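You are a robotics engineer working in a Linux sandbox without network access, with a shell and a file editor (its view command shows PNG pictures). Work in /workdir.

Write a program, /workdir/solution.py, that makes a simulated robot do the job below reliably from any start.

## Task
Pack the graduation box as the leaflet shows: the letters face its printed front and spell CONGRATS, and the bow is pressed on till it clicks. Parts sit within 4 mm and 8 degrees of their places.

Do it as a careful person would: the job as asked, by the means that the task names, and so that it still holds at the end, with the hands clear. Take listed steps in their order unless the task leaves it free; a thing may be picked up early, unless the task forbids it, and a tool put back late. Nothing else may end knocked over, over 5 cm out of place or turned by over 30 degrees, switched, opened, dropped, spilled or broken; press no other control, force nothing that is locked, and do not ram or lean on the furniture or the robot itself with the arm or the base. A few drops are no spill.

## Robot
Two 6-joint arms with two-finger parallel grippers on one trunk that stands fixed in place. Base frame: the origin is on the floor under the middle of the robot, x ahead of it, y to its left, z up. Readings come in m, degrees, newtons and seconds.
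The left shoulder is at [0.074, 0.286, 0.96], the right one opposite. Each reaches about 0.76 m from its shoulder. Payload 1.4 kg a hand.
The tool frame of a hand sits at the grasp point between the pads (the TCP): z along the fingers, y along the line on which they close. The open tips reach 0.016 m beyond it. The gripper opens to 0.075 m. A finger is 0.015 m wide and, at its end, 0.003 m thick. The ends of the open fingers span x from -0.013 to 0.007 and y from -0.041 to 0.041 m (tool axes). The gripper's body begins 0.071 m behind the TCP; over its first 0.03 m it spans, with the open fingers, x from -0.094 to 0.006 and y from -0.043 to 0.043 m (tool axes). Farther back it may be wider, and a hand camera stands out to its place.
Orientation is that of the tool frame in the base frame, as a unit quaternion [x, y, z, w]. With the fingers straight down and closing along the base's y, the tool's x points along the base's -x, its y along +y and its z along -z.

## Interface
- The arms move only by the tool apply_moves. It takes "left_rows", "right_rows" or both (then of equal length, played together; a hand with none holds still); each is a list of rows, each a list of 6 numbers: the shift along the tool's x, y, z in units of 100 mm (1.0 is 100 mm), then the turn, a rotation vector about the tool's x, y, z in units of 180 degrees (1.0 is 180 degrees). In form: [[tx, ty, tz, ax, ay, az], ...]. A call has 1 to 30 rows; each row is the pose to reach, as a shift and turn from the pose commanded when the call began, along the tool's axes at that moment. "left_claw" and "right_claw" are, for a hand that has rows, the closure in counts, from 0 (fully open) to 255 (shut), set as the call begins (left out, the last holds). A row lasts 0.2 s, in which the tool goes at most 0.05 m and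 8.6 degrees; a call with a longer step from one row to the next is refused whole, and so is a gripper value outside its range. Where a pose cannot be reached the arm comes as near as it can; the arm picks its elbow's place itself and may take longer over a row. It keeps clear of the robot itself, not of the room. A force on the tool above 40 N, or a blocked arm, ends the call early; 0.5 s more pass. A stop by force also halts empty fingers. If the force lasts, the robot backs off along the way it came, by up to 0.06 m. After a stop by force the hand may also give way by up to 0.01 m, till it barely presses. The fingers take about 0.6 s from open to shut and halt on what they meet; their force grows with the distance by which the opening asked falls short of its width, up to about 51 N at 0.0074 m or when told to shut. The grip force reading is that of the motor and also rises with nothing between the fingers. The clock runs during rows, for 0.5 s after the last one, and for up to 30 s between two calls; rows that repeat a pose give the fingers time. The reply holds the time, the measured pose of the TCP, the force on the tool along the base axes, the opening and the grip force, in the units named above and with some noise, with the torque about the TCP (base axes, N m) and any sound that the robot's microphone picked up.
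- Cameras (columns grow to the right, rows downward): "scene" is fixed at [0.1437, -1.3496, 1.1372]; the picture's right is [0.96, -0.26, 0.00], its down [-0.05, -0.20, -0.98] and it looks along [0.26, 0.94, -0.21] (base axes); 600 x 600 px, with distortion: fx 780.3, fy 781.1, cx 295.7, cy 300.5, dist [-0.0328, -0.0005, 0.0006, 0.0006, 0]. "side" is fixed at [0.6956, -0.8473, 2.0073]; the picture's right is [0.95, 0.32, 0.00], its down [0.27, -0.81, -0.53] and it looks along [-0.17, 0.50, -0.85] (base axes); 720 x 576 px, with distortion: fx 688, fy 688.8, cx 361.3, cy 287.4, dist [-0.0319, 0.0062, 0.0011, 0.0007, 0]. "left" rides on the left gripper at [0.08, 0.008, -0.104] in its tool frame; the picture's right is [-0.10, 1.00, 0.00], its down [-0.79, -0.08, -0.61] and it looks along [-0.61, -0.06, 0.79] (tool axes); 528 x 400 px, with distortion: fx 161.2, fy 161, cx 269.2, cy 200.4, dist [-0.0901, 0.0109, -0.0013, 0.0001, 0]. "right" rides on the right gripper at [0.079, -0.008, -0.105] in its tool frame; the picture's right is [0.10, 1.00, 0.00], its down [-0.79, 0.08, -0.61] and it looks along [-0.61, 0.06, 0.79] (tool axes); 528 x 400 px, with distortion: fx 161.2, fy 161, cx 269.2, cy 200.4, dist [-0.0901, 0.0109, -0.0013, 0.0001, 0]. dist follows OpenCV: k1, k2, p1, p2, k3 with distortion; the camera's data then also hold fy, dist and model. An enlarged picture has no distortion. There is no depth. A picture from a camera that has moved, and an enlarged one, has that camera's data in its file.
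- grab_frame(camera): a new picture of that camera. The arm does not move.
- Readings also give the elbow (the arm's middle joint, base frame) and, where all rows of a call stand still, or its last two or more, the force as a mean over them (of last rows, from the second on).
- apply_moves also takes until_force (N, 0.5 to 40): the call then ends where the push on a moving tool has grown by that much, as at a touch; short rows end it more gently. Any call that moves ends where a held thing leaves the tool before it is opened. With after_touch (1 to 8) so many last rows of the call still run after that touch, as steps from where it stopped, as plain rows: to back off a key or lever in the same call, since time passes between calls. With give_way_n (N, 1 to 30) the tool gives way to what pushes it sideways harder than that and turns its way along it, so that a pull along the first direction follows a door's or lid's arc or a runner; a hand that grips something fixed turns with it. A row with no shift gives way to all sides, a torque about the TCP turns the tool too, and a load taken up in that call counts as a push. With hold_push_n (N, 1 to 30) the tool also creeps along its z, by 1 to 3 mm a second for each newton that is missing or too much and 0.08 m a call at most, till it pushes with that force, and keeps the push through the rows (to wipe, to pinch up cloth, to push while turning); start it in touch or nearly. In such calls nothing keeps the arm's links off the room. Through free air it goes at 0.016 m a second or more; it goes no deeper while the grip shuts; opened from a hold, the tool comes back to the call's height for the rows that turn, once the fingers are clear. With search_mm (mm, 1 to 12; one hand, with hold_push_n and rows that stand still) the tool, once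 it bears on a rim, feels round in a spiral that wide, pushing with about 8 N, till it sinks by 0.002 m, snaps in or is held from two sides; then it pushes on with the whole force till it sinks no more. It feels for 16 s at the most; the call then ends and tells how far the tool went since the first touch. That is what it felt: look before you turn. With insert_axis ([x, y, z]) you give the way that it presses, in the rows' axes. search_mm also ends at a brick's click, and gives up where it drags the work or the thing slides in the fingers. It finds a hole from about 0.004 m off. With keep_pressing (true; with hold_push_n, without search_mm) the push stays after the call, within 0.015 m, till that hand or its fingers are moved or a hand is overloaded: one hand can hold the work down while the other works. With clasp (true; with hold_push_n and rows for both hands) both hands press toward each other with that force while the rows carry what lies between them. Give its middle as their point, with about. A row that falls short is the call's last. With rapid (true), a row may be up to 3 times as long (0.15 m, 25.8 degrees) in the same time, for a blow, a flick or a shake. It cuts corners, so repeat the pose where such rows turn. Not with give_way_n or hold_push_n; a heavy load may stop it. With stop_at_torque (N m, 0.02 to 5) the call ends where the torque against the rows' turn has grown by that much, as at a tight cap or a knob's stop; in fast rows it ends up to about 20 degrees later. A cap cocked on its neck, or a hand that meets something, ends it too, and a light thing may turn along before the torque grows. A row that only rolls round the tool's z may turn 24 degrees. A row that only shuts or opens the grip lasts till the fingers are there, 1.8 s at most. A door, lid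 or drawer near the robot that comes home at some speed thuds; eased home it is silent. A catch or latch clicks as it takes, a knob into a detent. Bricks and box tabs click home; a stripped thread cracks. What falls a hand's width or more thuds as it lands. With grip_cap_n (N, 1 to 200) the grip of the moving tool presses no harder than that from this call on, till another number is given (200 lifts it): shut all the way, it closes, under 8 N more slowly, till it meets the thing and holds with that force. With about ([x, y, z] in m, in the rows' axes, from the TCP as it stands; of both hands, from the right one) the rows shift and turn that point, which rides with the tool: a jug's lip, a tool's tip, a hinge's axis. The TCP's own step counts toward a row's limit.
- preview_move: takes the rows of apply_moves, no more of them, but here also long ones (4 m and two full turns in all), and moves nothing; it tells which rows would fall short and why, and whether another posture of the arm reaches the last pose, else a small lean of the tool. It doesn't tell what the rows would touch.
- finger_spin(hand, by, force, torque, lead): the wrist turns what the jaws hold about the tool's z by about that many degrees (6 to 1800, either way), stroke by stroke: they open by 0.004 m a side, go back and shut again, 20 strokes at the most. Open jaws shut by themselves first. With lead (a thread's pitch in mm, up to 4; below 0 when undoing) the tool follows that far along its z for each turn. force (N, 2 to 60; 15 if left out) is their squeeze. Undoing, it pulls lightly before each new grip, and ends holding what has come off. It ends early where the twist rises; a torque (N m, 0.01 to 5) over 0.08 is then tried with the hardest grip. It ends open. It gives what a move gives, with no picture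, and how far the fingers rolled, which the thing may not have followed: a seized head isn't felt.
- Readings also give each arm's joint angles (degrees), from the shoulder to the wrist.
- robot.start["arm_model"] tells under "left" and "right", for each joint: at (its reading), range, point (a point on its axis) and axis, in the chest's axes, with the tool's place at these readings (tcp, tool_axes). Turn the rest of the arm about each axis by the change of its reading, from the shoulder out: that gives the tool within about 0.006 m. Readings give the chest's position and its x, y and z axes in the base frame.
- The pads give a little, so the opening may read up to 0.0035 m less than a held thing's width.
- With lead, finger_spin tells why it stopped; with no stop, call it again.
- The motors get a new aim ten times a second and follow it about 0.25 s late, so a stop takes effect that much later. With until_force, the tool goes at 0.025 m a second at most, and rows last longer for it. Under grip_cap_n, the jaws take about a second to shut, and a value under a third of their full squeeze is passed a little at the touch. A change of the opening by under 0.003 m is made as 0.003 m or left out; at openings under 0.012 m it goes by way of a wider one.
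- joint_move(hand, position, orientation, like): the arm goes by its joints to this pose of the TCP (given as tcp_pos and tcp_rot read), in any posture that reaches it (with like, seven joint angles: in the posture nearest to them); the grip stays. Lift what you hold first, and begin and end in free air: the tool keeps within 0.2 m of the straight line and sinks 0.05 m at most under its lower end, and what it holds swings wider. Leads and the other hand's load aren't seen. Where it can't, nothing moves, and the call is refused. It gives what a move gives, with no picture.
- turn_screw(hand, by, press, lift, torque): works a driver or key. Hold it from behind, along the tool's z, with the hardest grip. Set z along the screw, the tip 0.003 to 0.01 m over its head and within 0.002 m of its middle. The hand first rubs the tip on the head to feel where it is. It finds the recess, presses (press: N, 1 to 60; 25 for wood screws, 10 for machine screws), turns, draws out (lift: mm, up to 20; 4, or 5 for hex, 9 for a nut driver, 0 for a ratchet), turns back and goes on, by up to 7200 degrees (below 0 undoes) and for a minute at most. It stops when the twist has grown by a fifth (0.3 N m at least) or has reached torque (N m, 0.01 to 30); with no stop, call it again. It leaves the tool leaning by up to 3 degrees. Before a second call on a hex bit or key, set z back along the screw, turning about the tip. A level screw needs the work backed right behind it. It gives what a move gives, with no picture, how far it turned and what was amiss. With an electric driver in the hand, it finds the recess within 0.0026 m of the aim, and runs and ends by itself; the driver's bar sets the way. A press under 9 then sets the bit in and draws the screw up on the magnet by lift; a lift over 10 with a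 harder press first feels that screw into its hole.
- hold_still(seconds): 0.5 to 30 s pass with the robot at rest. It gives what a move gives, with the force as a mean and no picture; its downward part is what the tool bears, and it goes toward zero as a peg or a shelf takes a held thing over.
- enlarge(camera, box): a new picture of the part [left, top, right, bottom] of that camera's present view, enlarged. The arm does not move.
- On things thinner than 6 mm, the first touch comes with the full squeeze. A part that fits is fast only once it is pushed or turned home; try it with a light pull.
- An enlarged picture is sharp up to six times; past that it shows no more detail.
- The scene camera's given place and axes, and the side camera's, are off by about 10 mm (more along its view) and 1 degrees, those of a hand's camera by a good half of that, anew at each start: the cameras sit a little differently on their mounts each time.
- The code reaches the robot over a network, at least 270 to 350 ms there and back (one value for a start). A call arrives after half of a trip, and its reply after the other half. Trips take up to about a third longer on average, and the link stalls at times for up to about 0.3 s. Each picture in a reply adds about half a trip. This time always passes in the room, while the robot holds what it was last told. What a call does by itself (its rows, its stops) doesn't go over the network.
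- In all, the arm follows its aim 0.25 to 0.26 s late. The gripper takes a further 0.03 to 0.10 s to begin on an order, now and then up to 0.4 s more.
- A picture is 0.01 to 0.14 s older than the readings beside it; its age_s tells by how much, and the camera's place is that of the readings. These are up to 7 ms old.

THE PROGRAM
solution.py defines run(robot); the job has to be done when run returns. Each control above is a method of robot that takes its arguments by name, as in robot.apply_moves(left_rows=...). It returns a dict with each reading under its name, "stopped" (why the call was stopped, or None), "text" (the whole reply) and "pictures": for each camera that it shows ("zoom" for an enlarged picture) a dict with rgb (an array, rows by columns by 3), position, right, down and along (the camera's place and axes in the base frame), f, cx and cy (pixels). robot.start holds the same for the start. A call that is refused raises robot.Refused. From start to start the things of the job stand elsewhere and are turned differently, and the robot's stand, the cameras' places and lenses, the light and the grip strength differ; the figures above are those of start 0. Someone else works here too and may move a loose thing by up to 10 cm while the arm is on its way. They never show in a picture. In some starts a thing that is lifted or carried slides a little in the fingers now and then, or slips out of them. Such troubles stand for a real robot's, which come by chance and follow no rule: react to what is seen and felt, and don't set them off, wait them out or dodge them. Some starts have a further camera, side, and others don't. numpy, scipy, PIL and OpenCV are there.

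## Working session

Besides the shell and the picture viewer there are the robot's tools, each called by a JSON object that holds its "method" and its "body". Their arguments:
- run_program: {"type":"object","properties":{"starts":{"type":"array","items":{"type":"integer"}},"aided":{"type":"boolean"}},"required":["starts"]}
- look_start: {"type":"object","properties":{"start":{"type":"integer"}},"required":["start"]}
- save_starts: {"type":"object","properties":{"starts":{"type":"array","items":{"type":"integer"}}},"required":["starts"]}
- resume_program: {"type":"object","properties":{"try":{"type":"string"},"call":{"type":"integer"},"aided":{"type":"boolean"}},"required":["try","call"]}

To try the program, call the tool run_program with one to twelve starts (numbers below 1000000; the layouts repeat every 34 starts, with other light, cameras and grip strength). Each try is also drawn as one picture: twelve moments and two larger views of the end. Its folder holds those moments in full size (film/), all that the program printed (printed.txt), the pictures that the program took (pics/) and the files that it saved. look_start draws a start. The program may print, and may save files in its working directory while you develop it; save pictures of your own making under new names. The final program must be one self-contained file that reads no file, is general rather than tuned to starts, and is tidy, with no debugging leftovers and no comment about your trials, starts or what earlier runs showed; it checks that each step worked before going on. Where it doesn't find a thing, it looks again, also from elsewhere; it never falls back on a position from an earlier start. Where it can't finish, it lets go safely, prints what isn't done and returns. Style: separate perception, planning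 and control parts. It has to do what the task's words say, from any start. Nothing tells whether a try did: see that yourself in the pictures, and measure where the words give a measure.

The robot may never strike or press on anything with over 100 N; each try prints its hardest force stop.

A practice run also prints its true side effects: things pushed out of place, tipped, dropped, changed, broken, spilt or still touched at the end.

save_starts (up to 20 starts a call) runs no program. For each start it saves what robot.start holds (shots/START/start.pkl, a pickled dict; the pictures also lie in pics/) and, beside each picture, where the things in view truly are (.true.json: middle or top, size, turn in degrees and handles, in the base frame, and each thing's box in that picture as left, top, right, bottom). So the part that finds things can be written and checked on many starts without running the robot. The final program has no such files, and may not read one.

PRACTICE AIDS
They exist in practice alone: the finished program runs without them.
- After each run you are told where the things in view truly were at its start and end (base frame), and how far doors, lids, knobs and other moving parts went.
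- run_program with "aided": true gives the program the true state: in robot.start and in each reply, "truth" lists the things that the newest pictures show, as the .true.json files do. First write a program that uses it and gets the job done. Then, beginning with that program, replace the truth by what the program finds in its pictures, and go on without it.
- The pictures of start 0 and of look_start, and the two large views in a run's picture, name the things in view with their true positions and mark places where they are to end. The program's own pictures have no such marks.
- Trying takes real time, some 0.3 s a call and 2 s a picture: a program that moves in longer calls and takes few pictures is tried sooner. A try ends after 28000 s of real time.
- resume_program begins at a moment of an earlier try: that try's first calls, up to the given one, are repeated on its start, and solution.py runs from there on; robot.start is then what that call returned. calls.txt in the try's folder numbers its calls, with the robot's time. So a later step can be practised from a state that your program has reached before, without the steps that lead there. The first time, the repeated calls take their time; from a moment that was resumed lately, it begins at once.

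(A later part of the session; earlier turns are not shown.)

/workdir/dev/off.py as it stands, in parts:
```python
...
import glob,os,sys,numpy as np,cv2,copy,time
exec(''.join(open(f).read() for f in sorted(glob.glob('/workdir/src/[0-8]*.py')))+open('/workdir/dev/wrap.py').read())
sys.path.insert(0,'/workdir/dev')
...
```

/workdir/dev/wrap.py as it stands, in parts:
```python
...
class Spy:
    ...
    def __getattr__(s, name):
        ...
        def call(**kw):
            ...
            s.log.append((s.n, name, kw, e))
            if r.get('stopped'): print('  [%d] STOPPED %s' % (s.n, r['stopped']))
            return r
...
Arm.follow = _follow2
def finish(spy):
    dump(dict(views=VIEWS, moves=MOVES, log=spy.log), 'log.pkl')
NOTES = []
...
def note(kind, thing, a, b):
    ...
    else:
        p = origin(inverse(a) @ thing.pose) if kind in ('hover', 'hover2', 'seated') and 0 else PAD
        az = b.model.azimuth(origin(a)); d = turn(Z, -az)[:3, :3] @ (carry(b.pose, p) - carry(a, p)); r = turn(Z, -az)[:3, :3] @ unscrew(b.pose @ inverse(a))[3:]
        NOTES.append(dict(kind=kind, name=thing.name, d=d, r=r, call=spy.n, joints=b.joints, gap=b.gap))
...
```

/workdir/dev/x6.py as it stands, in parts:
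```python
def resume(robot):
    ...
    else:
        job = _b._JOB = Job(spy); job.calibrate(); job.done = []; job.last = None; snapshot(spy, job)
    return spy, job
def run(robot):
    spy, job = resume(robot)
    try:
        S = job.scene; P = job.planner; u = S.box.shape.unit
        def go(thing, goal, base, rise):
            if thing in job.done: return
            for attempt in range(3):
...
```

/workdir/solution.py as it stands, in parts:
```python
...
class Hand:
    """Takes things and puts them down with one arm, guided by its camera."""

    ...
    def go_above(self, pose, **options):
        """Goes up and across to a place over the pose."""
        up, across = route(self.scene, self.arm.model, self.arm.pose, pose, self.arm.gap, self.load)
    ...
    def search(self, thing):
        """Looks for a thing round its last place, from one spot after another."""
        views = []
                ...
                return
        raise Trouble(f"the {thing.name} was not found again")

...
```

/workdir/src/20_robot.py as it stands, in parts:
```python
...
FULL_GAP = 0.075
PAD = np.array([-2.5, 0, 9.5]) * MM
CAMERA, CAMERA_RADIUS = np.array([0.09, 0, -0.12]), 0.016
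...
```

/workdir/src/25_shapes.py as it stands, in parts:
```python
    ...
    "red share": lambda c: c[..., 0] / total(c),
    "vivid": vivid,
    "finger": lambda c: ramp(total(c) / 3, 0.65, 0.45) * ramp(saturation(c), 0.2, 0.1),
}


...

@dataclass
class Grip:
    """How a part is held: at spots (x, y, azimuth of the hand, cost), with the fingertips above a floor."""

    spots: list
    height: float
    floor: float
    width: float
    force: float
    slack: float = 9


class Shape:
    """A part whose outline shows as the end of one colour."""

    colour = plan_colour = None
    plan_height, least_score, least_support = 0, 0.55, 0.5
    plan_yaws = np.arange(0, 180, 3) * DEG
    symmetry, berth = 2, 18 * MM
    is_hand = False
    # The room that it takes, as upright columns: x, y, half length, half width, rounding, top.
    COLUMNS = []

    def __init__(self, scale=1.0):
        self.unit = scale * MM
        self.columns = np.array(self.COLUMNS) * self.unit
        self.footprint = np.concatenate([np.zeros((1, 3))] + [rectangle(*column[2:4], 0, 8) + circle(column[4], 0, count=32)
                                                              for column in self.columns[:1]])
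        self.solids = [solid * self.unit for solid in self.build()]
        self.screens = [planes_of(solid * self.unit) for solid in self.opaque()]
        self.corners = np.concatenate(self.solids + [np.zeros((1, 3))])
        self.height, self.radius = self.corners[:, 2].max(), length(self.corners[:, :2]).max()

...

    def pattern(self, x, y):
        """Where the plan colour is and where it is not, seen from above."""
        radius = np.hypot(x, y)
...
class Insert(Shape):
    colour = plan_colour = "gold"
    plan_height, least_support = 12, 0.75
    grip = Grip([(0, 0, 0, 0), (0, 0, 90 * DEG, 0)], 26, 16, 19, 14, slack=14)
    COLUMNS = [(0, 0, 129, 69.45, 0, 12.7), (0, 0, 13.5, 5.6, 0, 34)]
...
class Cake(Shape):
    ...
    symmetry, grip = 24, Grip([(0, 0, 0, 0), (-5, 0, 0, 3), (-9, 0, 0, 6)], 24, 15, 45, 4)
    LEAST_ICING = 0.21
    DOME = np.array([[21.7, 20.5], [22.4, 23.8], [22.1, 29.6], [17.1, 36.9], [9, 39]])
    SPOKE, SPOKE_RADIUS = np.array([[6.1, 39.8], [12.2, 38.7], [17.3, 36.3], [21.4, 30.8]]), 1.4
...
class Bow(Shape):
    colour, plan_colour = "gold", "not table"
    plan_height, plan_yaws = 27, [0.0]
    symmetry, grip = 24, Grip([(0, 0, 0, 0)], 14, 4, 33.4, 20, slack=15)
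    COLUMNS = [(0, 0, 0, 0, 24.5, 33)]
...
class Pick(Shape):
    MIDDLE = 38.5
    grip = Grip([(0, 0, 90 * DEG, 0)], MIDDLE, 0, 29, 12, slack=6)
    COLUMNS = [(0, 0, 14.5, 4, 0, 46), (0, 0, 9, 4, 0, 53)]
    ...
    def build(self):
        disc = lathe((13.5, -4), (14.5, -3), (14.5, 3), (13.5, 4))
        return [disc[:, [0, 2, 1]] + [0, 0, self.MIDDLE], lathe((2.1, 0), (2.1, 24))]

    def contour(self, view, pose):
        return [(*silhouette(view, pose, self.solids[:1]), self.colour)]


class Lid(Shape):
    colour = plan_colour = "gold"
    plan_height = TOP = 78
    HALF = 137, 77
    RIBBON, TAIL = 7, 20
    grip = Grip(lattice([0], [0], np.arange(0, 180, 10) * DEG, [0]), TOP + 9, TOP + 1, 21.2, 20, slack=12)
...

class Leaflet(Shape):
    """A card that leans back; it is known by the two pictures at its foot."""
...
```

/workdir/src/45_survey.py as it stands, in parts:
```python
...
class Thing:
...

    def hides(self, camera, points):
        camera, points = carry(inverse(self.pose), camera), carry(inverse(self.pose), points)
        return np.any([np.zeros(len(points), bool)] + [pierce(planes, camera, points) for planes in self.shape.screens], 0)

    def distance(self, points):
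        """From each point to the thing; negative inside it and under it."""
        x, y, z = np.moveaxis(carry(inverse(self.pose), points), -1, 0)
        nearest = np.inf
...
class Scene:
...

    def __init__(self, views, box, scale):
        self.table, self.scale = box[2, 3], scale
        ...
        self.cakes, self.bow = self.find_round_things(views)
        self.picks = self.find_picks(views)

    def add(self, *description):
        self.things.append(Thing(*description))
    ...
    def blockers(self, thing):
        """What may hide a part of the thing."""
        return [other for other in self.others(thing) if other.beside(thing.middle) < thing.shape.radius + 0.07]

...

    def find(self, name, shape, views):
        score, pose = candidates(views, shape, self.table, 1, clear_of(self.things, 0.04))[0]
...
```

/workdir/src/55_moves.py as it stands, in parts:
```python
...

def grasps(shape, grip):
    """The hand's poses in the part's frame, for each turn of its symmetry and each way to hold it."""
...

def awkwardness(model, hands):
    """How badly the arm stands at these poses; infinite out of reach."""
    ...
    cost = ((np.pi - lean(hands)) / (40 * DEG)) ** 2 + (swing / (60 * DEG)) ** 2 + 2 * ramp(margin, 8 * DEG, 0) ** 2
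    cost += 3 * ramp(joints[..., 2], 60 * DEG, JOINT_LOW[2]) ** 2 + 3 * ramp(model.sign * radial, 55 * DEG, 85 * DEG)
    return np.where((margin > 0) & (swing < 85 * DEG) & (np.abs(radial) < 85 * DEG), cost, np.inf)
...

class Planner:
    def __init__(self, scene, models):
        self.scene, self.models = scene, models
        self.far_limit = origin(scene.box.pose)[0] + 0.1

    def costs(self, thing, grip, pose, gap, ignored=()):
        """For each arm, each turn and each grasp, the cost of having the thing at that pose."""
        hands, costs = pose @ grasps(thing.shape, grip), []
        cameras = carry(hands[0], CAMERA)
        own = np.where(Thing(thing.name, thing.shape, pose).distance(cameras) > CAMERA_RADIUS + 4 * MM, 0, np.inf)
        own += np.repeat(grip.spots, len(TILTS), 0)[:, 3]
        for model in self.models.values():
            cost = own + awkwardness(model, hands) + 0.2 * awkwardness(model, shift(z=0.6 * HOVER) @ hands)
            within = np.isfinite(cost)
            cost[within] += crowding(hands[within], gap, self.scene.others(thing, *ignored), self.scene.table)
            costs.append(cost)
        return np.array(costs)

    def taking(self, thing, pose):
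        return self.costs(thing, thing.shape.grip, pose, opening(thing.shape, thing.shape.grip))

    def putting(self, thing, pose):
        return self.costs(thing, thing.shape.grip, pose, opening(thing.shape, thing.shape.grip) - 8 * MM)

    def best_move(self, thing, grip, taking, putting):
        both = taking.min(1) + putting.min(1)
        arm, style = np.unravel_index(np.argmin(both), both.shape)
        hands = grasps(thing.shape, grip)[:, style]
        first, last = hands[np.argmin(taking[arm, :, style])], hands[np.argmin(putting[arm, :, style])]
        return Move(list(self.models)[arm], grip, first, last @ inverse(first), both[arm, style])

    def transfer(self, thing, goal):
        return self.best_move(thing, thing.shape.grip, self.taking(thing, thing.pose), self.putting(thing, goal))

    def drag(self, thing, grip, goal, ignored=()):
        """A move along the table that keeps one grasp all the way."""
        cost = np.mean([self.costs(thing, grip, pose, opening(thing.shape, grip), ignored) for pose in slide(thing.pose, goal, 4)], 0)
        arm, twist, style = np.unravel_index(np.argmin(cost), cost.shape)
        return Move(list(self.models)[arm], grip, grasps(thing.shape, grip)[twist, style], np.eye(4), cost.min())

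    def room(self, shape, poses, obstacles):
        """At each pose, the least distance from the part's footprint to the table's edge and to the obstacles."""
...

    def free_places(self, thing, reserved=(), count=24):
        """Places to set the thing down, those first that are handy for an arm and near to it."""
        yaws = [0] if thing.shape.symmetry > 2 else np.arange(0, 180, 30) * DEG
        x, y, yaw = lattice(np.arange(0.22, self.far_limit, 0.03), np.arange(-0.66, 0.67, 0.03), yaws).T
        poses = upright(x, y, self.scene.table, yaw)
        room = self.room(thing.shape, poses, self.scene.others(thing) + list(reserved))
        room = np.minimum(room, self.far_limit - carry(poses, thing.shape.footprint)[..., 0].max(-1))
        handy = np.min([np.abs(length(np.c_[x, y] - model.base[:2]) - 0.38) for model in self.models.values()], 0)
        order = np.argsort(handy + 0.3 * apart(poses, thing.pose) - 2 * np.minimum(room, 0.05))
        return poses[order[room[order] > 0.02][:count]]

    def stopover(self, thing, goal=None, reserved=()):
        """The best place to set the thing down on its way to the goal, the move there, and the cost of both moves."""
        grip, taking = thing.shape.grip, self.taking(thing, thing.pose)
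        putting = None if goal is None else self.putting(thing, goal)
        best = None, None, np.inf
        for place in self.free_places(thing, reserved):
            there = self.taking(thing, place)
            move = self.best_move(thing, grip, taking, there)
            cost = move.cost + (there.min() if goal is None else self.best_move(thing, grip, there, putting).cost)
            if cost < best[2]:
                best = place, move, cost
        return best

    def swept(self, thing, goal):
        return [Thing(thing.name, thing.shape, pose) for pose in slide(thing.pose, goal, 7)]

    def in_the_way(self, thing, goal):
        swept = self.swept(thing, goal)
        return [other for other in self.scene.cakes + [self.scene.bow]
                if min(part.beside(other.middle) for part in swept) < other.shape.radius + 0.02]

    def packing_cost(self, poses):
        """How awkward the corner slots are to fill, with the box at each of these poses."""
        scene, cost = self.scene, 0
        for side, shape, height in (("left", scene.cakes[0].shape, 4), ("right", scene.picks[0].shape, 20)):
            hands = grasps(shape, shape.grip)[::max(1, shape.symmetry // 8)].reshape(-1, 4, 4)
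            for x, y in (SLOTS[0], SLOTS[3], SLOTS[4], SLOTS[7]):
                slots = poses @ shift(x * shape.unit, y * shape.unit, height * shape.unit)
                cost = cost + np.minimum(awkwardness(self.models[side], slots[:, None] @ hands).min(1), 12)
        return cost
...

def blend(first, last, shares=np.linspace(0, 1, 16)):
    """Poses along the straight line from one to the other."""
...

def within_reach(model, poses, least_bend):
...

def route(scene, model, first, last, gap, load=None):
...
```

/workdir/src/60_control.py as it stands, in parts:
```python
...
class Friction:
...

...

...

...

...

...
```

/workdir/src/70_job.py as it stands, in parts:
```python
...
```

View /workdir/dev/g.png

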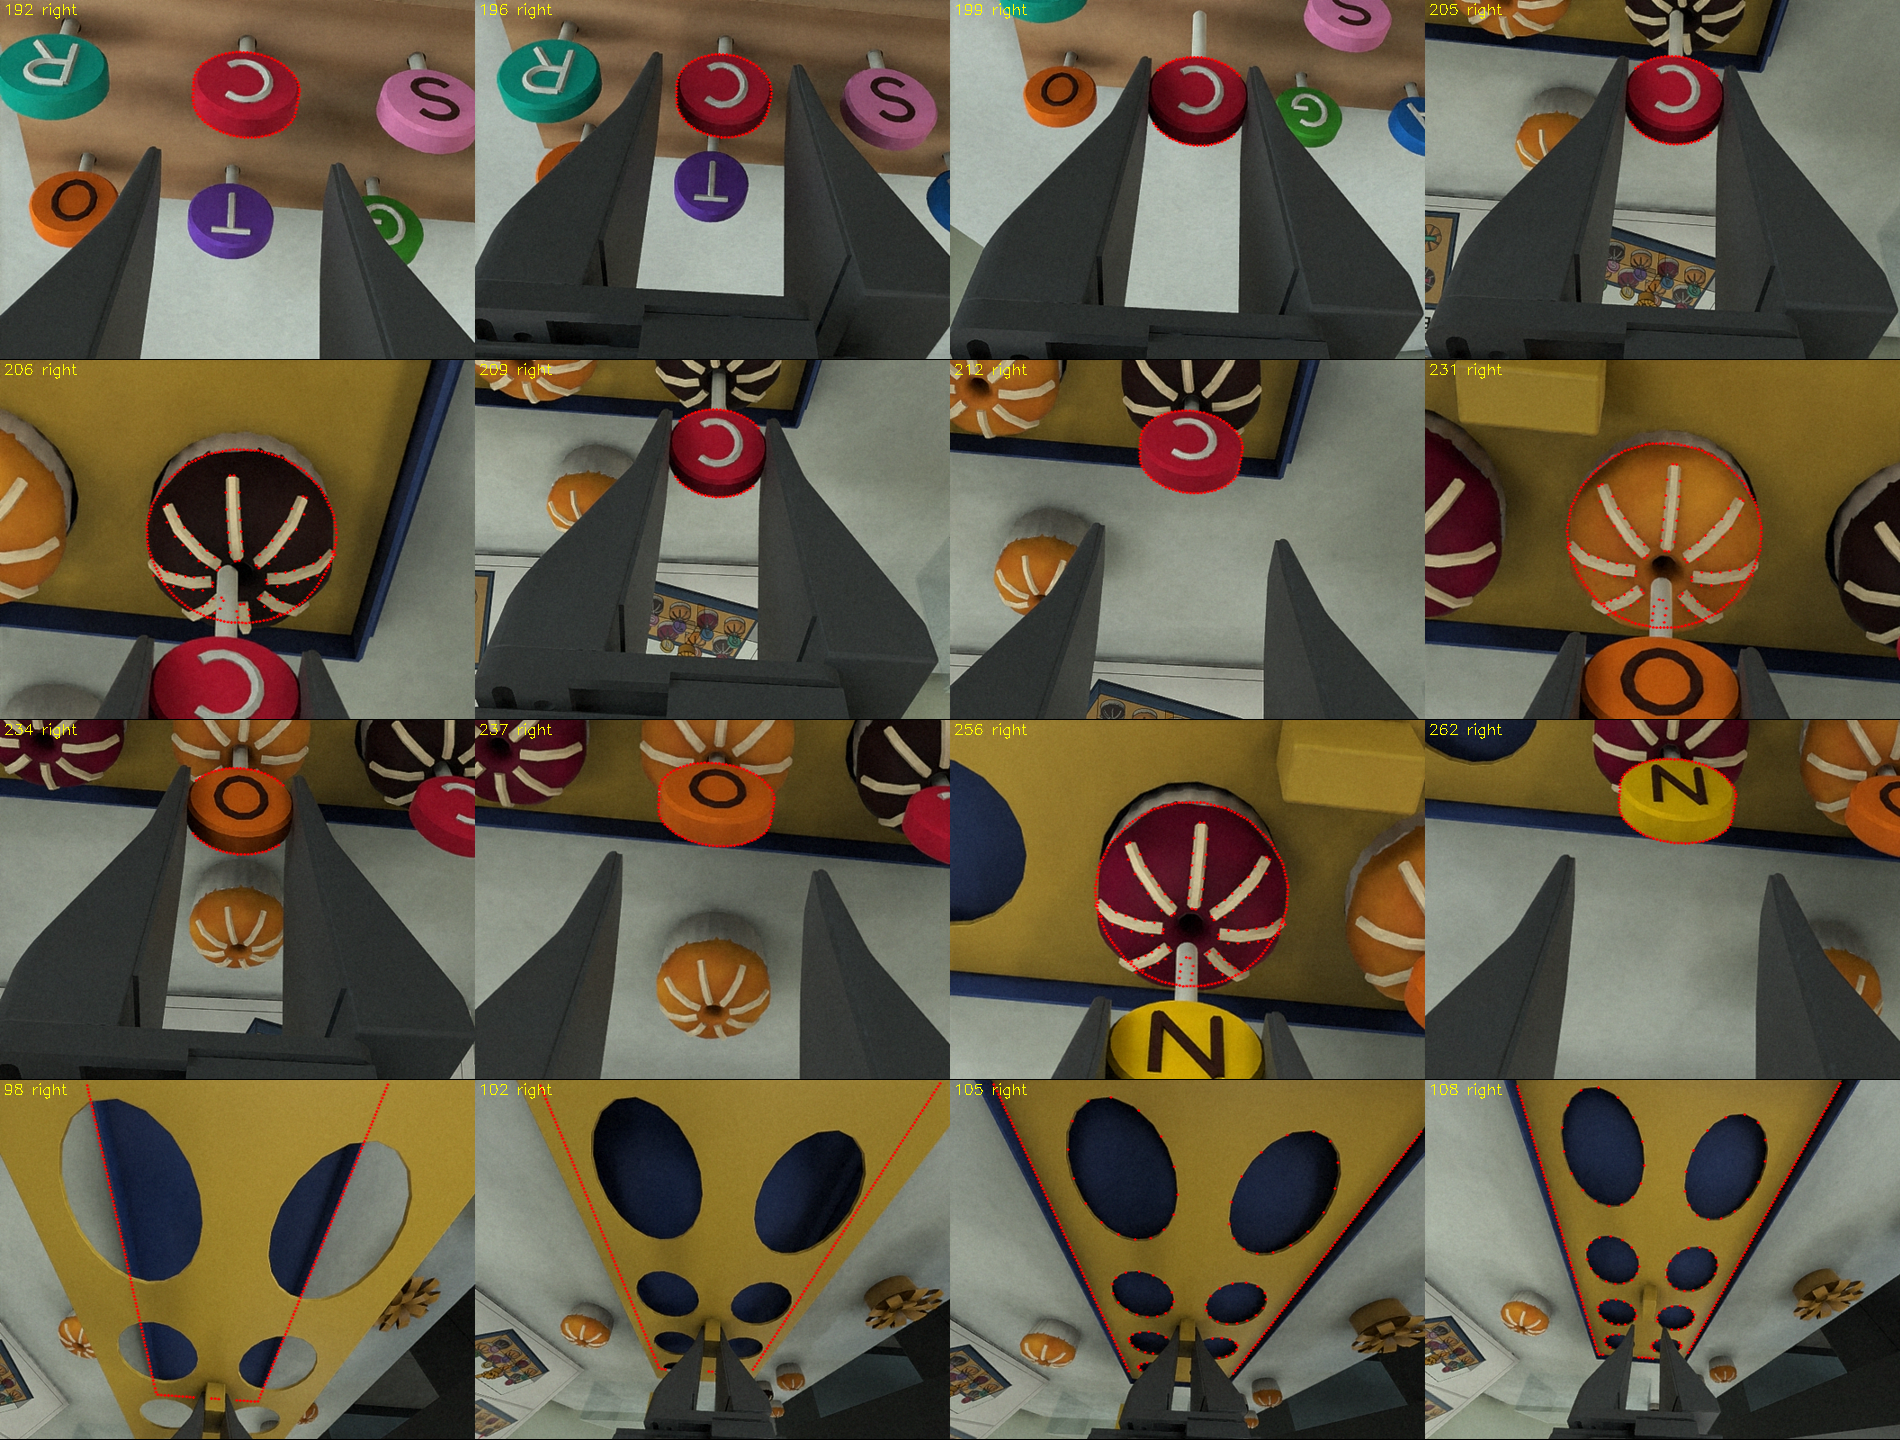

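```bash
cd /workdir && python3 - <<'E'
def sub(p, *pairs):
    s=open(p).read()
    for a,b in pairs:
        assert a in s, (p,a)
        s=s.replace(a,b)
    open(p,'w').write(s)
open('dev/ed.py','w').write('''
def sub(p, *pairs):
    p='/workdir/src/'+p if '/' not in p else p
    s=open(p).read()
    for a,b in pairs:
        assert s.count(a)==1, (p,a,s.count(a))
        s=s.replace(a,b)
    open(p,'w').write(s)
def cut(p,a,b,new):
    p='/workdir/src/'+p if '/' not in p else p
    s=open(p).read(); i=s.index(a); j=s.index(b,i+1) if b else len(s)
    open(p,'w').write(s[:i]+new+s[j:])
''')
import sys; sys.path.insert(0,'dev')
from ed import *
sub('25_shapes.py',
('''    "vivid": vivid,
''','''    "vivid": vivid,
    "white": lambda c: ramp(total(c), 0.8, 1.3) * ramp(saturation(c), 0.12, 0.05),
    "ribbon": lambda c: ramp((np.minimum(c[..., 0], 1.3 * c[..., 1]) - c[..., 2]) / total(c), 0.02, 0.12),
'''),
('''    def pattern(self, x, y):
        """Where the plan''','''    def hides(self, camera, points):
        return np.any([np.zeros(len(points), bool)] + [pierce(planes, camera, points) for planes in self.screens], 0)

    def pattern(self, x, y):
        """Where the plan'''),
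('''    def pattern(self, x, y):
        hole = ''','''    def hides(self, camera, points):
        rays = points - camera
        crossings = (camera + rays * (11.5 * self.unit - camera[2]) / rays[:, 2:])[:, None, :2] / self.unit
        return super().hides(camera, points) & (length(crossings - SLOTS).min(1) > 17)

    def pattern(self, x, y):
        hole = '''),
("    symmetry, berth = 2, 18 * MM\n","    symmetry, berth, most_lean = 2, 15 * MM, 1.5 * DEG\n"),
("    LEAST_ICING = 0.21\n","    LEAST_ICING, HOLE_FLOOR, most_lean = 0.21, 20, 6 * DEG\n"),
("    plan_height, plan_yaws = 27, [0.0]\n    symmetry, grip = 24, Grip([(0, 0, 0, 0)], 14, 4, 33.4, 20, slack=15)",
 "    plan_height, plan_yaws, least_support = 27, [0.0], 0.3\n    symmetry, grip = 24, Grip([(0, 0, 0, 0)], 20, 6, 48, 4)"),
("MIDDLE, 0, 29, 12, slack=6)","MIDDLE - 4, 0, 29, 12, slack=8)"),
("lathe((2.1, 0), (2.1, 24))]","lathe((0.8, 0), (2.1, 2), (2.1, 24))]"),
('''        return [(*silhouette(view, pose, self.solids[:1]), self.colour)]


class Lid(Shape):
    colour = plan_colour = "gold"
''','''        disc, stick = self.solids
        return [(*silhouette(view, pose, [disc]), self.colour), (*silhouette(view, pose, [stick], [disc]), "white")]


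class Lid(Shape):
    colour, plan_colour = "ribbon", "gold"
'''),
('''class Leaflet(Shape):''','''class Stand(Shape):
    """The plate that carries the arms, from the robot's chest."""

    COLUMNS = [(0, 0, 163, 413, 0, -97)]

    def build(self):
        return [block(160, 410, -140, -100)]


class Leaflet(Shape):'''))
cut('45_survey.py','    def hides','    def distance','''    def hides(self, camera, points):
        return self.shape.hides(carry(inverse(self.pose), camera), carry(inverse(self.pose), points))

''')
sub('45_survey.py',("def __init__(self, views, box, scale):","def __init__(self, views, box, scale, chest):"),
("        self.picks = self.find_picks(views)\n","        self.picks = self.find_picks(views)\n        self.add(\"stand\", Stand(), shift(*chest))\n"),
("if other.beside(thing.middle) < thing.shape.radius + 0.07]","if other.beside(thing.middle) < thing.shape.radius + 0.1]"))
cut('60_control.py','    def best_joints','    def rest','')
sub('60_control.py',('''    LEAST_STEP = np.array([0.3, 0.7, 0.5, 0.9, 0.6, 0.6]) * DEG
    SCATTER = np.array([0.08, 0.25, 0.17, 0.25, 0.18, 0.25]) * DEG

''',''),('''    SUBSETS = [list(joints) for size in range(1, 7) for joints in itertools.combinations(range(6), size)]
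''',''),
("np.clip(waypoints, JOINT_LOW - 4 * DEG, JOINT_HIGH + 2 * DEG)","np.clip(bent(np.array(waypoints), JOINT_LOW[2]), JOINT_LOW - 2 * DEG, JOINT_HIGH + 2 * DEG)"))
cut('55_moves.py','def within_reach','def route','''def bent(joints, least):
    """Draws the hand towards the shoulder as far as is needed to keep the elbow bent."""
    return joints + np.maximum(least - joints[..., 2:3], 0) * [0, -0.49, 1, -0.51, 0, 0]


def within_reach(model, poses, least_bend):
    return model.forward(bent(model.backward(poses), least_bend))


''')
sub('55_moves.py',
("radii = np.r_[radii, np.zeros(len(centres) - len(radii))]","radii = np.r_[radii, np.full(len(centres) - len(radii), 5 * MM + 0.15 * load.shape.radius)]"),
("bends = np.minimum(model.backward(np.array([first, last]))[:, 2], 45 * DEG)","bends = np.clip(model.backward(np.array([first, last]))[:, 2], 30 * DEG, 45 * DEG)"),
("3 * ramp(joints[..., 2], 60 * DEG, JOINT_LOW[2]) ** 2","5 * ramp(joints[..., 2], 80 * DEG, JOINT_LOW[2]) ** 2"),
('''@dataclass
class Move:
    """The grasp is the hand's pose in the thing's frame. The thing ends at its goal, turned by the twist."""

    side: str
    grip: Grip
    grasp: np.ndarray
    twist: np.ndarray
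    cost: float
''','''@dataclass
class Seat:
    """A part's place: a point of its base, how deep it goes in there, and the thing that it lines up with."""

    base: Thing
    point: np.ndarray
    depth: float
    guide: Thing

    @classmethod
    def on_table(cls, pose):
        spot = Thing("table", None, pose)
        return cls(spot, np.zeros(3), 0.01, spot)

    @property
    def pose(self):
        return upright(*carry(self.base.pose, self.point), heading(self.guide.pose))

    def holds(self, thing):
        miss = inverse(self.pose) @ thing.pose
        turned = thing.shape.symmetry <= 2 and abs(wrap(heading(miss), np.pi)) > 6 * DEG
        return length(origin(miss)[:2]) < 4 * MM and abs(miss[2, 3]) < 4 * MM and not turned


@dataclass
class Move:
    """The arm that is to move a thing, and the pose of its hand in the thing's frame."""

    side: str
    grasp: np.ndarray
    cost: float
'''))
cut('55_moves.py','def grasps','def awkwardness','''def twists(shape):
    return turn(Z, np.arange(shape.symmetry) * 2 * np.pi / shape.symmetry)


def grasps(shape):
    """The hand's poses in the part's frame, for each turn of its symmetry and each way to hold it."""
    grip = shape.grip
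    x, y, azimuth, _ = np.repeat(grip.spots, len(TILTS), 0).T
    hands = tool_pose(np.c_[x, y, 0 * x] * shape.unit, azimuth, np.resize(TILTS, len(x))) @ shift(*-PAD)
    hands[:, 2, 3] += np.maximum(grip.height * shape.unit, grip.floor * shape.unit - carry(hands, TIP)[:, 2])
    return twists(shape)[:, None] @ hands


def opening(shape):
    return min(FULL_GAP, shape.grip.width * shape.unit + 2 * shape.grip.slack * MM)


def letting_go(shape):
    return opening(shape) - 6 * MM


''')
sub('20_robot.py',("PAD = np.array([-2.5, 0, 9.5]) * MM","PAD, TIP = np.array([[-2.5, 0, 9.5], [6, 0, 16]]) * MM"))
cut('55_moves.py','class Planner','    def room','''class Planner:
    def __init__(self, scene, models):
        self.scene, self.models = scene, models

    def hand_costs(self, side, hands, gap, thing):
        model = self.models[side]
        cost = awkwardness(model, hands) + 0.2 * awkwardness(model, shift(z=0.6 * HOVER) @ hands)
        within = np.isfinite(cost)
        cost[within] += crowding(hands[within], gap, self.scene.others(thing), self.scene.table)
        return cost

    def costs(self, thing, pose, gap):
        """For each arm, each turn and each grasp, the cost of having the thing at that pose."""
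        hands = pose @ grasps(thing.shape)
        clear = Thing(thing.name, thing.shape, pose).distance(carry(hands[0], CAMERA)) > CAMERA_RADIUS + 4 * MM
        own = np.where(clear, np.repeat(thing.shape.grip.spots, len(TILTS), 0)[:, 3], np.inf)
        return np.array([own + self.hand_costs(side, hands, gap, thing) for side in self.models])

    def taking(self, thing, pose):
        return self.costs(thing, pose, opening(thing.shape))

    def putting(self, thing, pose):
        return self.costs(thing, pose, letting_go(thing.shape))

    def cheapest(self, thing, costs):
        arm, twist, style = np.unravel_index(np.argmin(costs), costs.shape)
        return Move(list(self.models)[arm], grasps(thing.shape)[twist, style], costs.min())

    def best_move(self, thing, taking, putting):
        return self.cheapest(thing, taking + putting.min(1, keepdims=True))

    def transfer(self, thing, goal):
        return self.best_move(thing, self.taking(thing, thing.pose), self.putting(thing, goal))

    def drag(self, thing, goal):
        """A move along the table that keeps one grasp all the way."""
        return self.cheapest(thing, np.mean([self.taking(thing, pose) for pose in slide(thing.pose, goal, 4)], 0))

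    def attitude(self, side, thing, hold, goal):
        """How to turn and tip a thing at its goal, as it lies in the hand, so that the arm stands well."""
        axis = np.r_[inverse(hold)[:2, 1], 0]
        shares = np.linspace(-1, 1, 5)
        attitudes = twists(thing.shape)[:, None] @ screw(np.outer(shares * thing.shape.most_lean, np.r_[0, 0, 0, axis]))
        cost = self.hand_costs(side, goal @ attitudes @ inverse(hold), letting_go(thing.shape), thing) + 3 * np.abs(shares)
        return attitudes[np.unravel_index(np.argmin(cost), cost.shape)] if np.isfinite(cost.min()) else None

''')
cut('55_moves.py','    def free_places','    def swept','''    def free_places(self, thing, reserved=(), count=24):
        """Places to set the thing down, those first that are handy for an arm and near to it."""
        yaws = [0] if thing.shape.symmetry > 2 else np.arange(0, 180, 30) * DEG
        x, y, yaw = lattice(np.arange(0.25, 0.7, 0.03), np.arange(-0.66, 0.67, 0.03), yaws).T
        poses = upright(x, y, self.scene.table, yaw)
        room = self.room(thing.shape, poses, self.scene.others(thing) + list(reserved))
        handy = np.min([np.abs(length(np.c_[x, y] - model.base[:2]) - 0.38) for model in self.models.values()], 0)
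        order = np.argsort(handy + 0.3 * apart(poses, thing.pose) - 2 * np.minimum(room, 0.05))
        return poses[order[room[order] > 0.02][:count]]

    def stopover(self, thing, goal=None, reserved=()):
        """The best place to set the thing down on its way to the goal, the move there, and the cost of both moves."""
        taking = self.taking(thing, thing.pose)
        putting = np.zeros(taking.shape) if goal is None else self.putting(thing, goal)
        best = None, None, np.inf
        for place in self.free_places(thing, reserved):
            there = self.taking(thing, place)
            move = self.best_move(thing, taking, there)
            cost = move.cost + self.best_move(thing, there, putting).cost
            if cost < best[2]:
                best = place, move, cost
        return best

    def tow(self, insert, goal):
        """How to draw the insert nearer with shut fingers in a hole: the arm, the hand's path and where it ends."""
        side = min(self.models, key=lambda side: length(self.models[side].base - insert.middle))
        model, putting, best = self.models[side], self.putting(insert, goal), (np.inf, None, None)
        holes = carry(insert.pose, np.c_[SLOTS, np.full(len(SLOTS), 3)] * insert.shape.unit)
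        swings, tilts = np.meshgrid(np.array([-20, 0, 20]) * DEG, TILTS, indexing="ij")
        for hole, slant in itertools.product(holes[np.argsort(length(holes - model.base))[:4]], np.arange(-60, 61, 20) * DEG):
            way = -turn(Z, model.azimuth(hole) + slant)[:3, 0]
            tips = hole + np.arange(0, 0.17, 0.02)[:, None] * way
            hands = tool_pose(tips[:, None, None], model.azimuth(tips)[:, None, None] + swings, tilts) @ shift(*-TIP)
            costs = self.hand_costs(side, hands, 0, insert)
            for count, pose in enumerate(trail(insert.pose, tips + 0.022 * way, 0.012), 2):
                worst = costs[:count].min(2).max(0)
                if not np.isfinite(worst.min()) or self.room(insert.shape, pose, self.scene.others(insert)) < 0:
                    break
                taking = self.taking(insert, pose)
                cost = 0.5 * worst.min() + min(taking.min(), 15) + min(self.best_move(insert, taking, putting).cost, 12)
                cost += 20 * max(length(origin(pose) - model.base), 0.6)
                if cost < best[0]:
                    chosen = np.argmin(worst)
                    best = cost, hands[np.arange(count), chosen, costs[:count, chosen].argmin(1)], pose
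        if best[1] is None:
            raise Trouble("the insert is out of reach")
        return side, *best[1:]

''')
sub('55_moves.py',("grasps(shape, shape.grip)[::","grasps(shape)[::"),
('''def blend(''','''def trail(pose, hooks, play, gyration=0.085):
    """The poses of a flat thing that a hook with some play draws along a line of points."""
    point = carry(inverse(pose), hooks[0])
    for hook in hooks[1:] - play * unit_length(hooks[1] - hooks[0]):
        lever = np.cross([0, 0, 1], carry(pose, point) - origin(pose)) / gyration
        step = np.linalg.solve(np.eye(3) + np.outer(lever, lever), hook - carry(pose, point))
        pose = upright(*origin(pose) + step, heading(pose) + lever @ step / gyration)
        yield pose


def blend('''))
sub('45_survey.py',('''    def find(self, name''','''    def measure_held(self, thing, view):
        """Fits a thing in the fingers, also if it has slid or turned there."""
        def fit(pose):
            return fit_shape([view], thing.shape, pose, [4 * MM] * 3 + [6 * DEG] * 3, narrowing(4 * MM))

        first = fit(thing.pose)
        if first.support > thing.shape.sure_support:
            return first
        pad = view.hand @ shift(*PAD)
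        x, z, angle = lattice([-5 * MM, 0, 5 * MM], [0, -5 * MM, -10 * MM], [-10 * DEG, 10 * DEG]).T
        slid = shift(z=z) @ pad @ shift(x) @ turn(Y, angle) @ inverse(pad) @ thing.pose
        return max([first] + [fit(pose) for pose in slid], key=lambda other: other.support + 0.03 * (other is first))

    def find(self, name'''))
sub('25_shapes.py',("    plan_height, least_score, least_support = 0, 0.55, 0.5\n","    plan_height, least_score, least_support, sure_support = 0, 0.55, 0.5, 0.75\n"))
E
cat > src/65_hand.py <<'E'


class Hand:
    """Takes things and puts them down with one arm, guided by its camera."""

    def __init__(self, arm, eye, planner):
        self.arm, self.eye, self.planner, self.scene = arm, eye, planner, planner.scene
        self.load = self.hold = None

    def moved(self, stopped=None):
        thing = self.load
        if thing:
            thing.pose = self.arm.pose @ self.hold
            if self.arm.gap < 0.2 * thing.shape.grip.width * MM:
                self.load = None
                raise Lost(thing)
        if stopped:
            raise Trouble(stopped)

    def glide(self, poses, stride=0.03, **options):
        self.moved(self.arm.glide(poses, stride, **options))

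    def straight(self, pose, stride=0.008, **options):
        self.glide(blend(self.arm.pose, pose), stride, **options)

    def rise(self, height=HOVER):
        self.straight(shift(z=height) @ self.arm.pose, 0.01)

    def go_above(self, pose, **options):
        """Goes up and across to a place over the pose."""
        up, across = route(self.scene, self.arm.model, self.arm.pose, pose, self.arm.gap, self.load)
        if up[-1, 2, 3] > up[0, 2, 3] + 5 * MM:
            self.glide(up, 0.02)
        self.glide(across, **options)

    def park(self):
        self.go_above(radial_pose(self.arm.model, *PARKING))
        self.arm.anchor()

    def look_at(self, *things, margin=0.015):
        corners = np.concatenate([carry(thing.pose, thing.shape.corners) for thing in things])
        return self.eye.look_at(corners + margin * unit_length(corners - corners.mean(0)))

    def locate(self, thing, reach, view=None):
        view = view or self.look_at(thing, margin=0.01 + reach)
        fit = self.scene.measure(thing, [view], reach)
        note("locate", thing, [view], fit)
        if fit.points < 30:
            return
        if fit.support < thing.shape.least_support or apart(fit.pose, thing.pose) > 2 * reach:
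            raise Lost(thing)
        self.scene.move(thing, upright(*origin(fit.pose), heading(fit.pose)))

    def search(self, thing):
        """Looks for a thing round its last place, from one spot after another."""
        views = []
        for x, y in SEARCH:
            spot = np.r_[origin(thing.pose)[:2] + [x, y], self.scene.table]
            pose = overview_pose(self.arm.model, spot, 0.32)
            self.go_above(pose, **self.arm.jaws(FULL_GAP))
            views.append(self.eye.look_at(spot + circle(0.12 + thing.shape.radius, 0)))
            if self.scene.find_again(thing, views):
                return
        raise Trouble(f"the {thing.name} was not found again")

    def reach_for(self, thing, grasp, gap):
        """Comes down to a pose in the thing's frame, looking at the thing on the way."""
        self.go_above(shift(z=HOVER) @ thing.pose @ grasp, **self.arm.jaws(gap))
        self.locate(thing, 14 * MM)
        self.straight(shift(z=HOVER) @ thing.pose @ grasp, 0.015)
        self.locate(thing, 8 * MM)
        self.straight(shift(z=0.4 * HOVER) @ thing.pose @ grasp)
        self.straight(thing.pose @ grasp)
        note("down", thing, thing.pose @ grasp, self.arm)
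        self.arm.rest()
        self.locate(thing, 6 * MM)

    def take(self, thing, grasp):
        arm = self.arm
        self.reach_for(thing, grasp, opening(thing.shape))
        arm.grip(thing.shape.grip.force)
        note("gripped", thing, thing.pose @ grasp, arm)
        self.load, self.hold = thing, inverse(arm.pose) @ thing.pose
        self.hold[1, 3] -= carry(self.hold @ grasp, PAD)[1]
        self.moved()
        thing.base = None

    def check_hold(self, view=None):
        thing = self.load
        view = view or self.look_at(thing, margin=0.02)
        thing.pose = view.hand @ self.hold
        fit = self.scene.measure_held(thing, view)
        note("hold", thing, [view], fit)
        if fit.support > 0.8 * thing.shape.least_support:
            self.hold = inverse(view.hand) @ fit.pose
        self.moved()

    def line_up(self, seat):
        """Brings the load just above its seat. Returns its attitude there, or None if the arm cannot give it one."""
        thing, attitude = self.load, None
        for attempt in range(5):
            if attempt < 2:
                attitude = self.planner.attitude(self.arm.side, thing, self.hold, seat.pose)
                if attitude is None:
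                    return None
            over = shift(z=seat.depth + 6 * MM)
            if attempt == 0:
                self.go_above(shift(z=0.02) @ over @ seat.pose @ attitude @ inverse(self.hold))
            else:
                if attempt > 1:
                    self.straight(shift(z=0.02) @ over @ seat.pose @ attitude @ inverse(self.hold))
                self.straight(over @ seat.pose @ attitude @ inverse(self.hold))
                note("hover", thing, over @ seat.pose @ attitude @ inverse(self.hold), self.arm)
                self.arm.rest()
            self.check_hold()
            if seat.base.shape:
                self.locate(seat.base, 6 * MM if attempt else 14 * MM)
            rim = thing.shape.footprint * thing.shape.snug
            miss = carry(thing.pose, rim) - carry(over @ seat.pose @ attitude, rim)
            note("miss", thing, miss, None)
            if attempt and (length(miss[:, :2]).max() < 2.2 * MM or not seat.base.shape):
                break
        return attitude

    def put(self, seat):
        """Sets the load into its seat. Returns whether it went in."""
        thing = self.load
        for _ in range(3):
            attitude = self.line_up(seat)
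            if attitude is None:
                break
            self.straight(seat.pose @ attitude @ inverse(self.hold), free=False)
            note("seated", thing, seat.pose @ attitude @ inverse(self.hold), self.arm)
            self.arm.rest()
            if thing.pose[2, 3] - seat.pose[2, 3] < 0.55 * seat.depth:
                self.release(seat.pose[2, 3], seat.base if seat.base.shape else None)
                return True
            self.rise(0.02)
        return False

    def release(self, level, base=None):
        thing = self.load
        self.arm.open_to(letting_go(thing.shape))
        self.load, thing.level, thing.base = None, level, base
        thing.pose = upright(*origin(thing.pose)[:2], level, heading(thing.pose))
        self.rise()
        self.locate(thing, 7 * MM)

    def drag(self, thing, grasp, goal):
        self.take(thing, grasp)
        self.glide(slide(thing.pose, goal, 12) @ inverse(self.hold), 0.01, free=False)
        self.arm.rest()
        self.release(thing.level)

    def tow(self, thing, path, end):
        before = thing.pose
        self.reach_for(thing, inverse(before) @ path[0], 0)
        self.glide(thing.pose @ inverse(before) @ path, 0.008, free=False)
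        thing.pose = end
        self.straight(shift(*0.01 * unit_length(origin(path[0]) - origin(path[-1]))) @ self.arm.pose)
        self.rise()
        self.search(thing)
E
python3 - <<'E'
import sys; sys.path.insert(0,'/workdir/dev')
from ed import *
sub('25_shapes.py',("    is_hand = False\n    # The","    is_hand = snug = False\n    # The"),
("    plan_height, least_support = 12, 0.75\n","    plan_height, least_support, snug = 12, 0.75, True\n"),
("    HALF = 137, 77\n","    HALF, snug = (137, 77), True\n"))
sub('70_job.py',("        self.arms = {","        self.robot, self.active = robot, None\n        self.arms = {"),
("Scene(self.views, box, calibration.scale)","Scene(self.views, box, calibration.scale, self.robot.start[\"chest position\"])"),
("self.eyes[side], self.scene) for side in self.arms}\n",'''self.eyes[side], self.planner) for side in self.arms}

    def hand(self, side):
        """That hand, once the other has made room."""
        if self.active not in (None, side):
            self.hands[self.active].park()
        self.active = side
        return self.hands[side]

    def seat(self, base, x, y, z, depth):
        unit = base.shape.unit
        return Seat(base, np.array([x, y, z]) * unit, depth * unit, self.scene.box)

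    def persist(self, step, *arguments):
        """Repeats a step till it says that it is done, looking again for whatever it has lost."""
        for _ in range(8):
            try:
                if step(*arguments):
                    return
            except Lost as lost:
                note("lost", lost.thing, None, None)
                free = [side for side, hand in self.hands.items() if not hand.load]
                self.hand(min(free, key=lambda side: length(self.arms[side].model.base - lost.thing.middle))).search(lost.thing)
        raise Trouble("a step kept failing")

    def transfer(self, thing, move, seat):
        hand = self.hand(move.side)
        note("move", thing, move, None)
        hand.take(thing, move.grasp)
        hand.rise()
        self.unload(hand, seat)

    def unload(self, hand, seat):
        """Puts the hand's load into the seat or, failing that, on the table."""
        if not hand.put(seat) and not any(hand.put(Seat.on_table(place)) for place in self.planner.free_places(hand.load)):
            raise Trouble(f"the {hand.load.name} could not be put down")

    def bring(self, thing, seat):
        """One move towards having the thing in its seat. Returns whether it is there."""
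        for side, hand in self.hands.items():
            if hand.load:
                self.unload(self.hand(side), seat)
        if seat.holds(thing):
            return True
        move = self.planner.transfer(thing, seat.pose)
        place, first, cost = self.planner.stopover(thing, seat.pose) if move.cost > 10 else (None, None, np.inf)
        if thing is self.scene.insert and min(cost, move.cost) > 16:
            side, path, end = self.planner.tow(thing, seat.pose)
            self.hand(side).tow(thing, path, end)
        elif cost + 2 < move.cost:
            self.transfer(thing, first, Seat.on_table(place))
        elif np.isfinite(move.cost):
            self.transfer(thing, move, seat)
        else:
            raise Trouble(f"the {thing.name} is out of reach")
        note("result", thing, seat, None)
        return seat.holds(thing)

    def draw_box(self, goal):
        """One move towards having the box at the goal. Returns whether it is there."""
        box = self.scene.box
        if apart(box.pose, goal) < 0.015 and abs(wrap(heading(box.pose) - heading(goal))) < 6 * DEG:
            return True
        for thing in self.planner.in_the_way(box, goal):
            place, move, _ = self.planner.stopover(thing, None, self.planner.swept(box, goal))
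            if not move:
                raise Trouble(f"the {thing.name} is in the way")
            self.transfer(thing, move, Seat.on_table(place))
        move = self.planner.drag(box, goal)
        note("move", box, move, None)
        if not np.isfinite(move.cost):
            raise Trouble("the box is out of reach")
        self.hand(move.side).drag(box, move.grasp, goal)
        return False

    def pack(self):
        scene, box, cakes = self.scene, self.scene.box, []
        if not scene.insert.base:
            self.persist(self.draw_box, self.planner.packing_places()[0][0])
        self.persist(self.bring, scene.insert, self.seat(box, 0, 0, Box.FLOOR, 20))
        for (x, y), flavour in zip(SLOTS, FLAVOURS):
            seat = self.seat(box, x, y, Box.FLOOR, 13)
            choice = [cake for cake in scene.cakes if cake.name.startswith(flavour) and cake not in cakes]
            cakes.append(min(choice, key=lambda cake: 0 if seat.holds(cake) else self.planner.transfer(cake, seat.pose).cost))
            self.persist(self.bring, cakes[-1], seat)
        for pick, cake in zip(scene.picks, cakes):
            self.persist(self.bring, pick, self.seat(cake, 0, 0, Cake.HOLE_FLOOR, 20))
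        self.persist(self.bring, scene.lid, self.seat(box, 0, 0, Box.FLOOR, 22))
        self.persist(self.bring, scene.bow, self.seat(scene.lid, 0, 0, Lid.TOP + 4, 12))
'''))
cut('/workdir/dev/wrap.py',"    else:\n        p = origin","def finish(spy):\n    dump(dict(views=VIEWS, moves=MOVES, log=spy.log, notes","""    elif kind == 'miss': print('[%d] miss    %-10s max %.1f z %s' % (spy.n, thing.name[:10], length(a[:, :2]).max() / MM, f([a[:, 2].min() / MM, a[:, 2].max() / MM]))); NOTES.append(dict(kind=kind, name=thing.name, call=spy.n, miss=a))
    elif kind == 'lost': print('[%d] LOST %s' % (spy.n, thing.name)); _b.print('[%d] lost %s' % (spy.n, thing.name), end='; ')
    elif kind == 'move': print('==', thing.name, a.side, 'tilt %d cost %.1f' % (round((np.pi - lean(a.grasp)) / DEG), a.cost))
    elif kind == 'result':
        m = inverse(a.pose) @ thing.pose; print('[%d] result  %-10s %s yaw %.1f %s' % (spy.n, thing.name[:10], f(origin(m) / MM), wrap(heading(m), np.pi) / DEG, a.holds(thing))); snapshot(spy, _b._JOB)
    else:
        p = PAD; az = b.model.azimuth(origin(a)); d = turn(Z, -az)[:3, :3] @ (carry(b.pose, p) - carry(a, p)); r = turn(Z, -az)[:3, :3] @ unscrew(b.pose @ inverse(a))[3:]
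        NOTES.append(dict(kind=kind, name=thing.name, d=d, r=r, call=spy.n, joints=b.joints, gap=b.gap))
        print('[%d] %-7s %-10s err %s | %s gap %.1f grip %.1f F %s J3 %d' % (spy.n, kind, thing.name[:10], f(d / MM), f(r / DEG), b.gap / MM, b.reply[b.side + '_gripper_force'], f(b.reply[b.side + '_force']), b.joints[2] / DEG))
""")
sub('/workdir/dev/wrap.py',("if r.get('stopped'): print('  [%d] STOPPED %s' % (s.n, r['stopped']))","""extra = [l for l in r['text'].split('\\n') if not l.startswith(('clock', 'left', 'right', 'chest'))] if name != 'enlarge' else []
            if r.get('stopped') or extra: print('  [%d] STOPPED %s %s' % (s.n, r['stopped'], extra)); _b.print('[%d] %s' % (s.n, str(r['stopped'] or extra)[:90]), end='; ')"""))
s=open('/workdir/dev/x6.py').read(); r=s[:s.index('def run(')].replace("job.done = []; job.last = None; ","")
open('/workdir/dev/wrap.py','a').write(r)
open('/workdir/dev/x7.py','w').write('''def run(robot):
    spy, job = resume(robot)
    try: job.pack()
    except Trouble as e: _b.print('TROUBLE', e)
    finally: finish(spy)
''')
E
./build.sh x7; cd dev; cat > t48.py <<'E'
from off import *
D=undump('/workdir/dev/scenes.pkl')
for st,(S,models) in D.items():
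    if len(sys.argv)>1 and str(st) not in sys.argv[1:]: continue
    for th in S.things: th.shape=type(th.shape)(S.scale,*([th.shape.colour] if 'pick' in th.name else []))
    S.add('leaflet',Leaflet(S.scale),upright(*origin(S.box.pose)+[.235,0,0],-np.pi/2)); S.add('stand',Stand(),shift(0,0,.96))
    P=Planner(S,models); t=time.time(); u=S.box.shape.unit
    poses,cost=P.packing_places(); tg=poses[0]; way=P.in_the_way(S.box,tg)
    o='== %d box %s %d -> %s %d cost %.1f (stay %.1f) way %d'%(st,origin(S.box.pose)[:2],round(wrap(heading(S.box.pose)+np.pi/2,np.pi)/DEG),origin(tg)[:2],round(wrap(heading(tg)+np.pi/2,np.pi)/DEG),cost[0],P.packing_cost(S.box.pose[None])[0],len(way))
    for th in way: th.pose=P.stopover(th,None,P.swept(S.box,tg))[0]
    o+=' drag %.1f'%P.drag(S.box,tg).cost; S.box.pose=tg; g=tg@shift(z=3.7*u)
    for k in range(3):
        c1=P.transfer(S.insert,g).cost; c2=P.stopover(S.insert,g)[2]; o+=' ins %.1f/%.1f'%(c1,c2)
        if min(c1,c2)<16: break
        try: side,path,end=P.tow(S.insert,g)
        except Trouble as e: o+=' '+str(e); break
        o+=' tow %s %s turn %d'%(np.round((np.pi-lean(path))/DEG),(origin(end)-origin(S.insert.pose))[:2],wrap(heading(end)-heading(S.insert.pose))/DEG); S.insert.pose=end
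    print(o,'%.1fs'%(time.time()-t))
E
python3 t48.py
```

```text
== 0 box [ 0.521 -0.014] 5 -> [ 0.501 -0.014] 15 cost 6.8 (stay 7.1) way 0 drag 0.1 ins 4.7/7.2 3.0s
== 1 box [0.505 0.024] -1 -> [ 0.445 -0.006] 39 cost 5.6 (stay 9.1) way 1 drag 0.3 ins 1.7/3.3 2.8s
== 2 box [ 0.635 -0.004] -17 -> [0.495 0.026] 23 cost 7.8 (stay 36.6) way 1 drag 0.9 ins inf/inf tow [48. 48. 44. 40. 36. 32. 28. 24. 20.] [-0.144 -0.013] turn 13 ins 2.4/3.7 6.0s
== 3 box [ 0.535 -0.022] 4 -> [ 0.435 -0.022] 14 cost 6.6 (stay 8.3) way 2 drag 0.2 ins 6.6/6.9 4.0s
== 4 box [ 0.498 -0.105] -7 -> [ 0.478 -0.075] 13 cost 7.4 (stay 7.4) way 1 drag 0.1 ins 2.3/2.6 2.6s
== 5 box [0.632 0.032] 9 -> [0.552 0.062] 29 cost 12.5 (stay 26.2) way 2 drag 1.0 ins inf/11.9 3.2s
== 6 box [ 0.59  -0.058] -21 -> [ 0.45  -0.028] 9 cost 8.0 (stay 18.8) way 3 drag 0.3 ins 3.0/3.9 6.0s
== 7 box [ 0.639 -0.089] 3 -> [ 0.479 -0.029] 33 cost 10.3 (stay 28.4) way 4 drag 0.8 ins 1.4/2.3 4.8s
== 8 box [ 0.586 -0.077] -7 -> [ 0.426 -0.077] 3 cost 8.2 (stay 15.9) way 3 drag 0.3 ins 3.5/4.9 4.3s
== 9 box [0.586 0.103] 2 -> [0.506 0.103] 22 cost 10.6 (stay 31.3) way 1 drag 0.4 ins inf/inf tow [52. 48. 48. 44. 40. 36. 32. 28. 24.] [-0.131 -0.018] turn -28 ins 2.9/4.6 4.2s
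== 10 box [ 0.599 -0.028] -23 -> [ 0.439 -0.028] 7 cost 6.9 (stay 32.5) way 2 drag 0.4 ins 5.7/8.4 4.2s
== 11 box [ 0.597 -0.036] 11 -> [ 0.437 -0.036] 31 cost 7.3 (stay 12.5) way 3 drag 0.6 ins inf/5.8 7.2s
== 12 box [ 0.423 -0.09 ] -4 -> [ 0.383 -0.03 ] 36 cost 4.3 (stay 4.6) way 1 drag 0.1 ins inf/2.7 3.3s
== 14 box [ 0.544 -0.021] -3 -> [ 0.424 -0.021] 7 cost 7.9 (stay 10.6) way 3 drag 0.2 ins 6.8/8.5 4.8s
== 15 box [0.586 0.038] 2 -> [ 0.486 -0.022] 12 cost 10.3 (stay 19.9) way 3 drag 0.7 ins inf/inf tow [44. 44. 36. 32. 32. 28. 28.] [-0.074 -0.031] turn 26 ins 7.5/13.2 5.3s
== 17 box [ 0.606 -0.003] 12 -> [ 0.486 -0.003] 12 cost 8.0 (stay 12.9) way 2 drag 0.7 ins 2.9/7.5 3.4s
```

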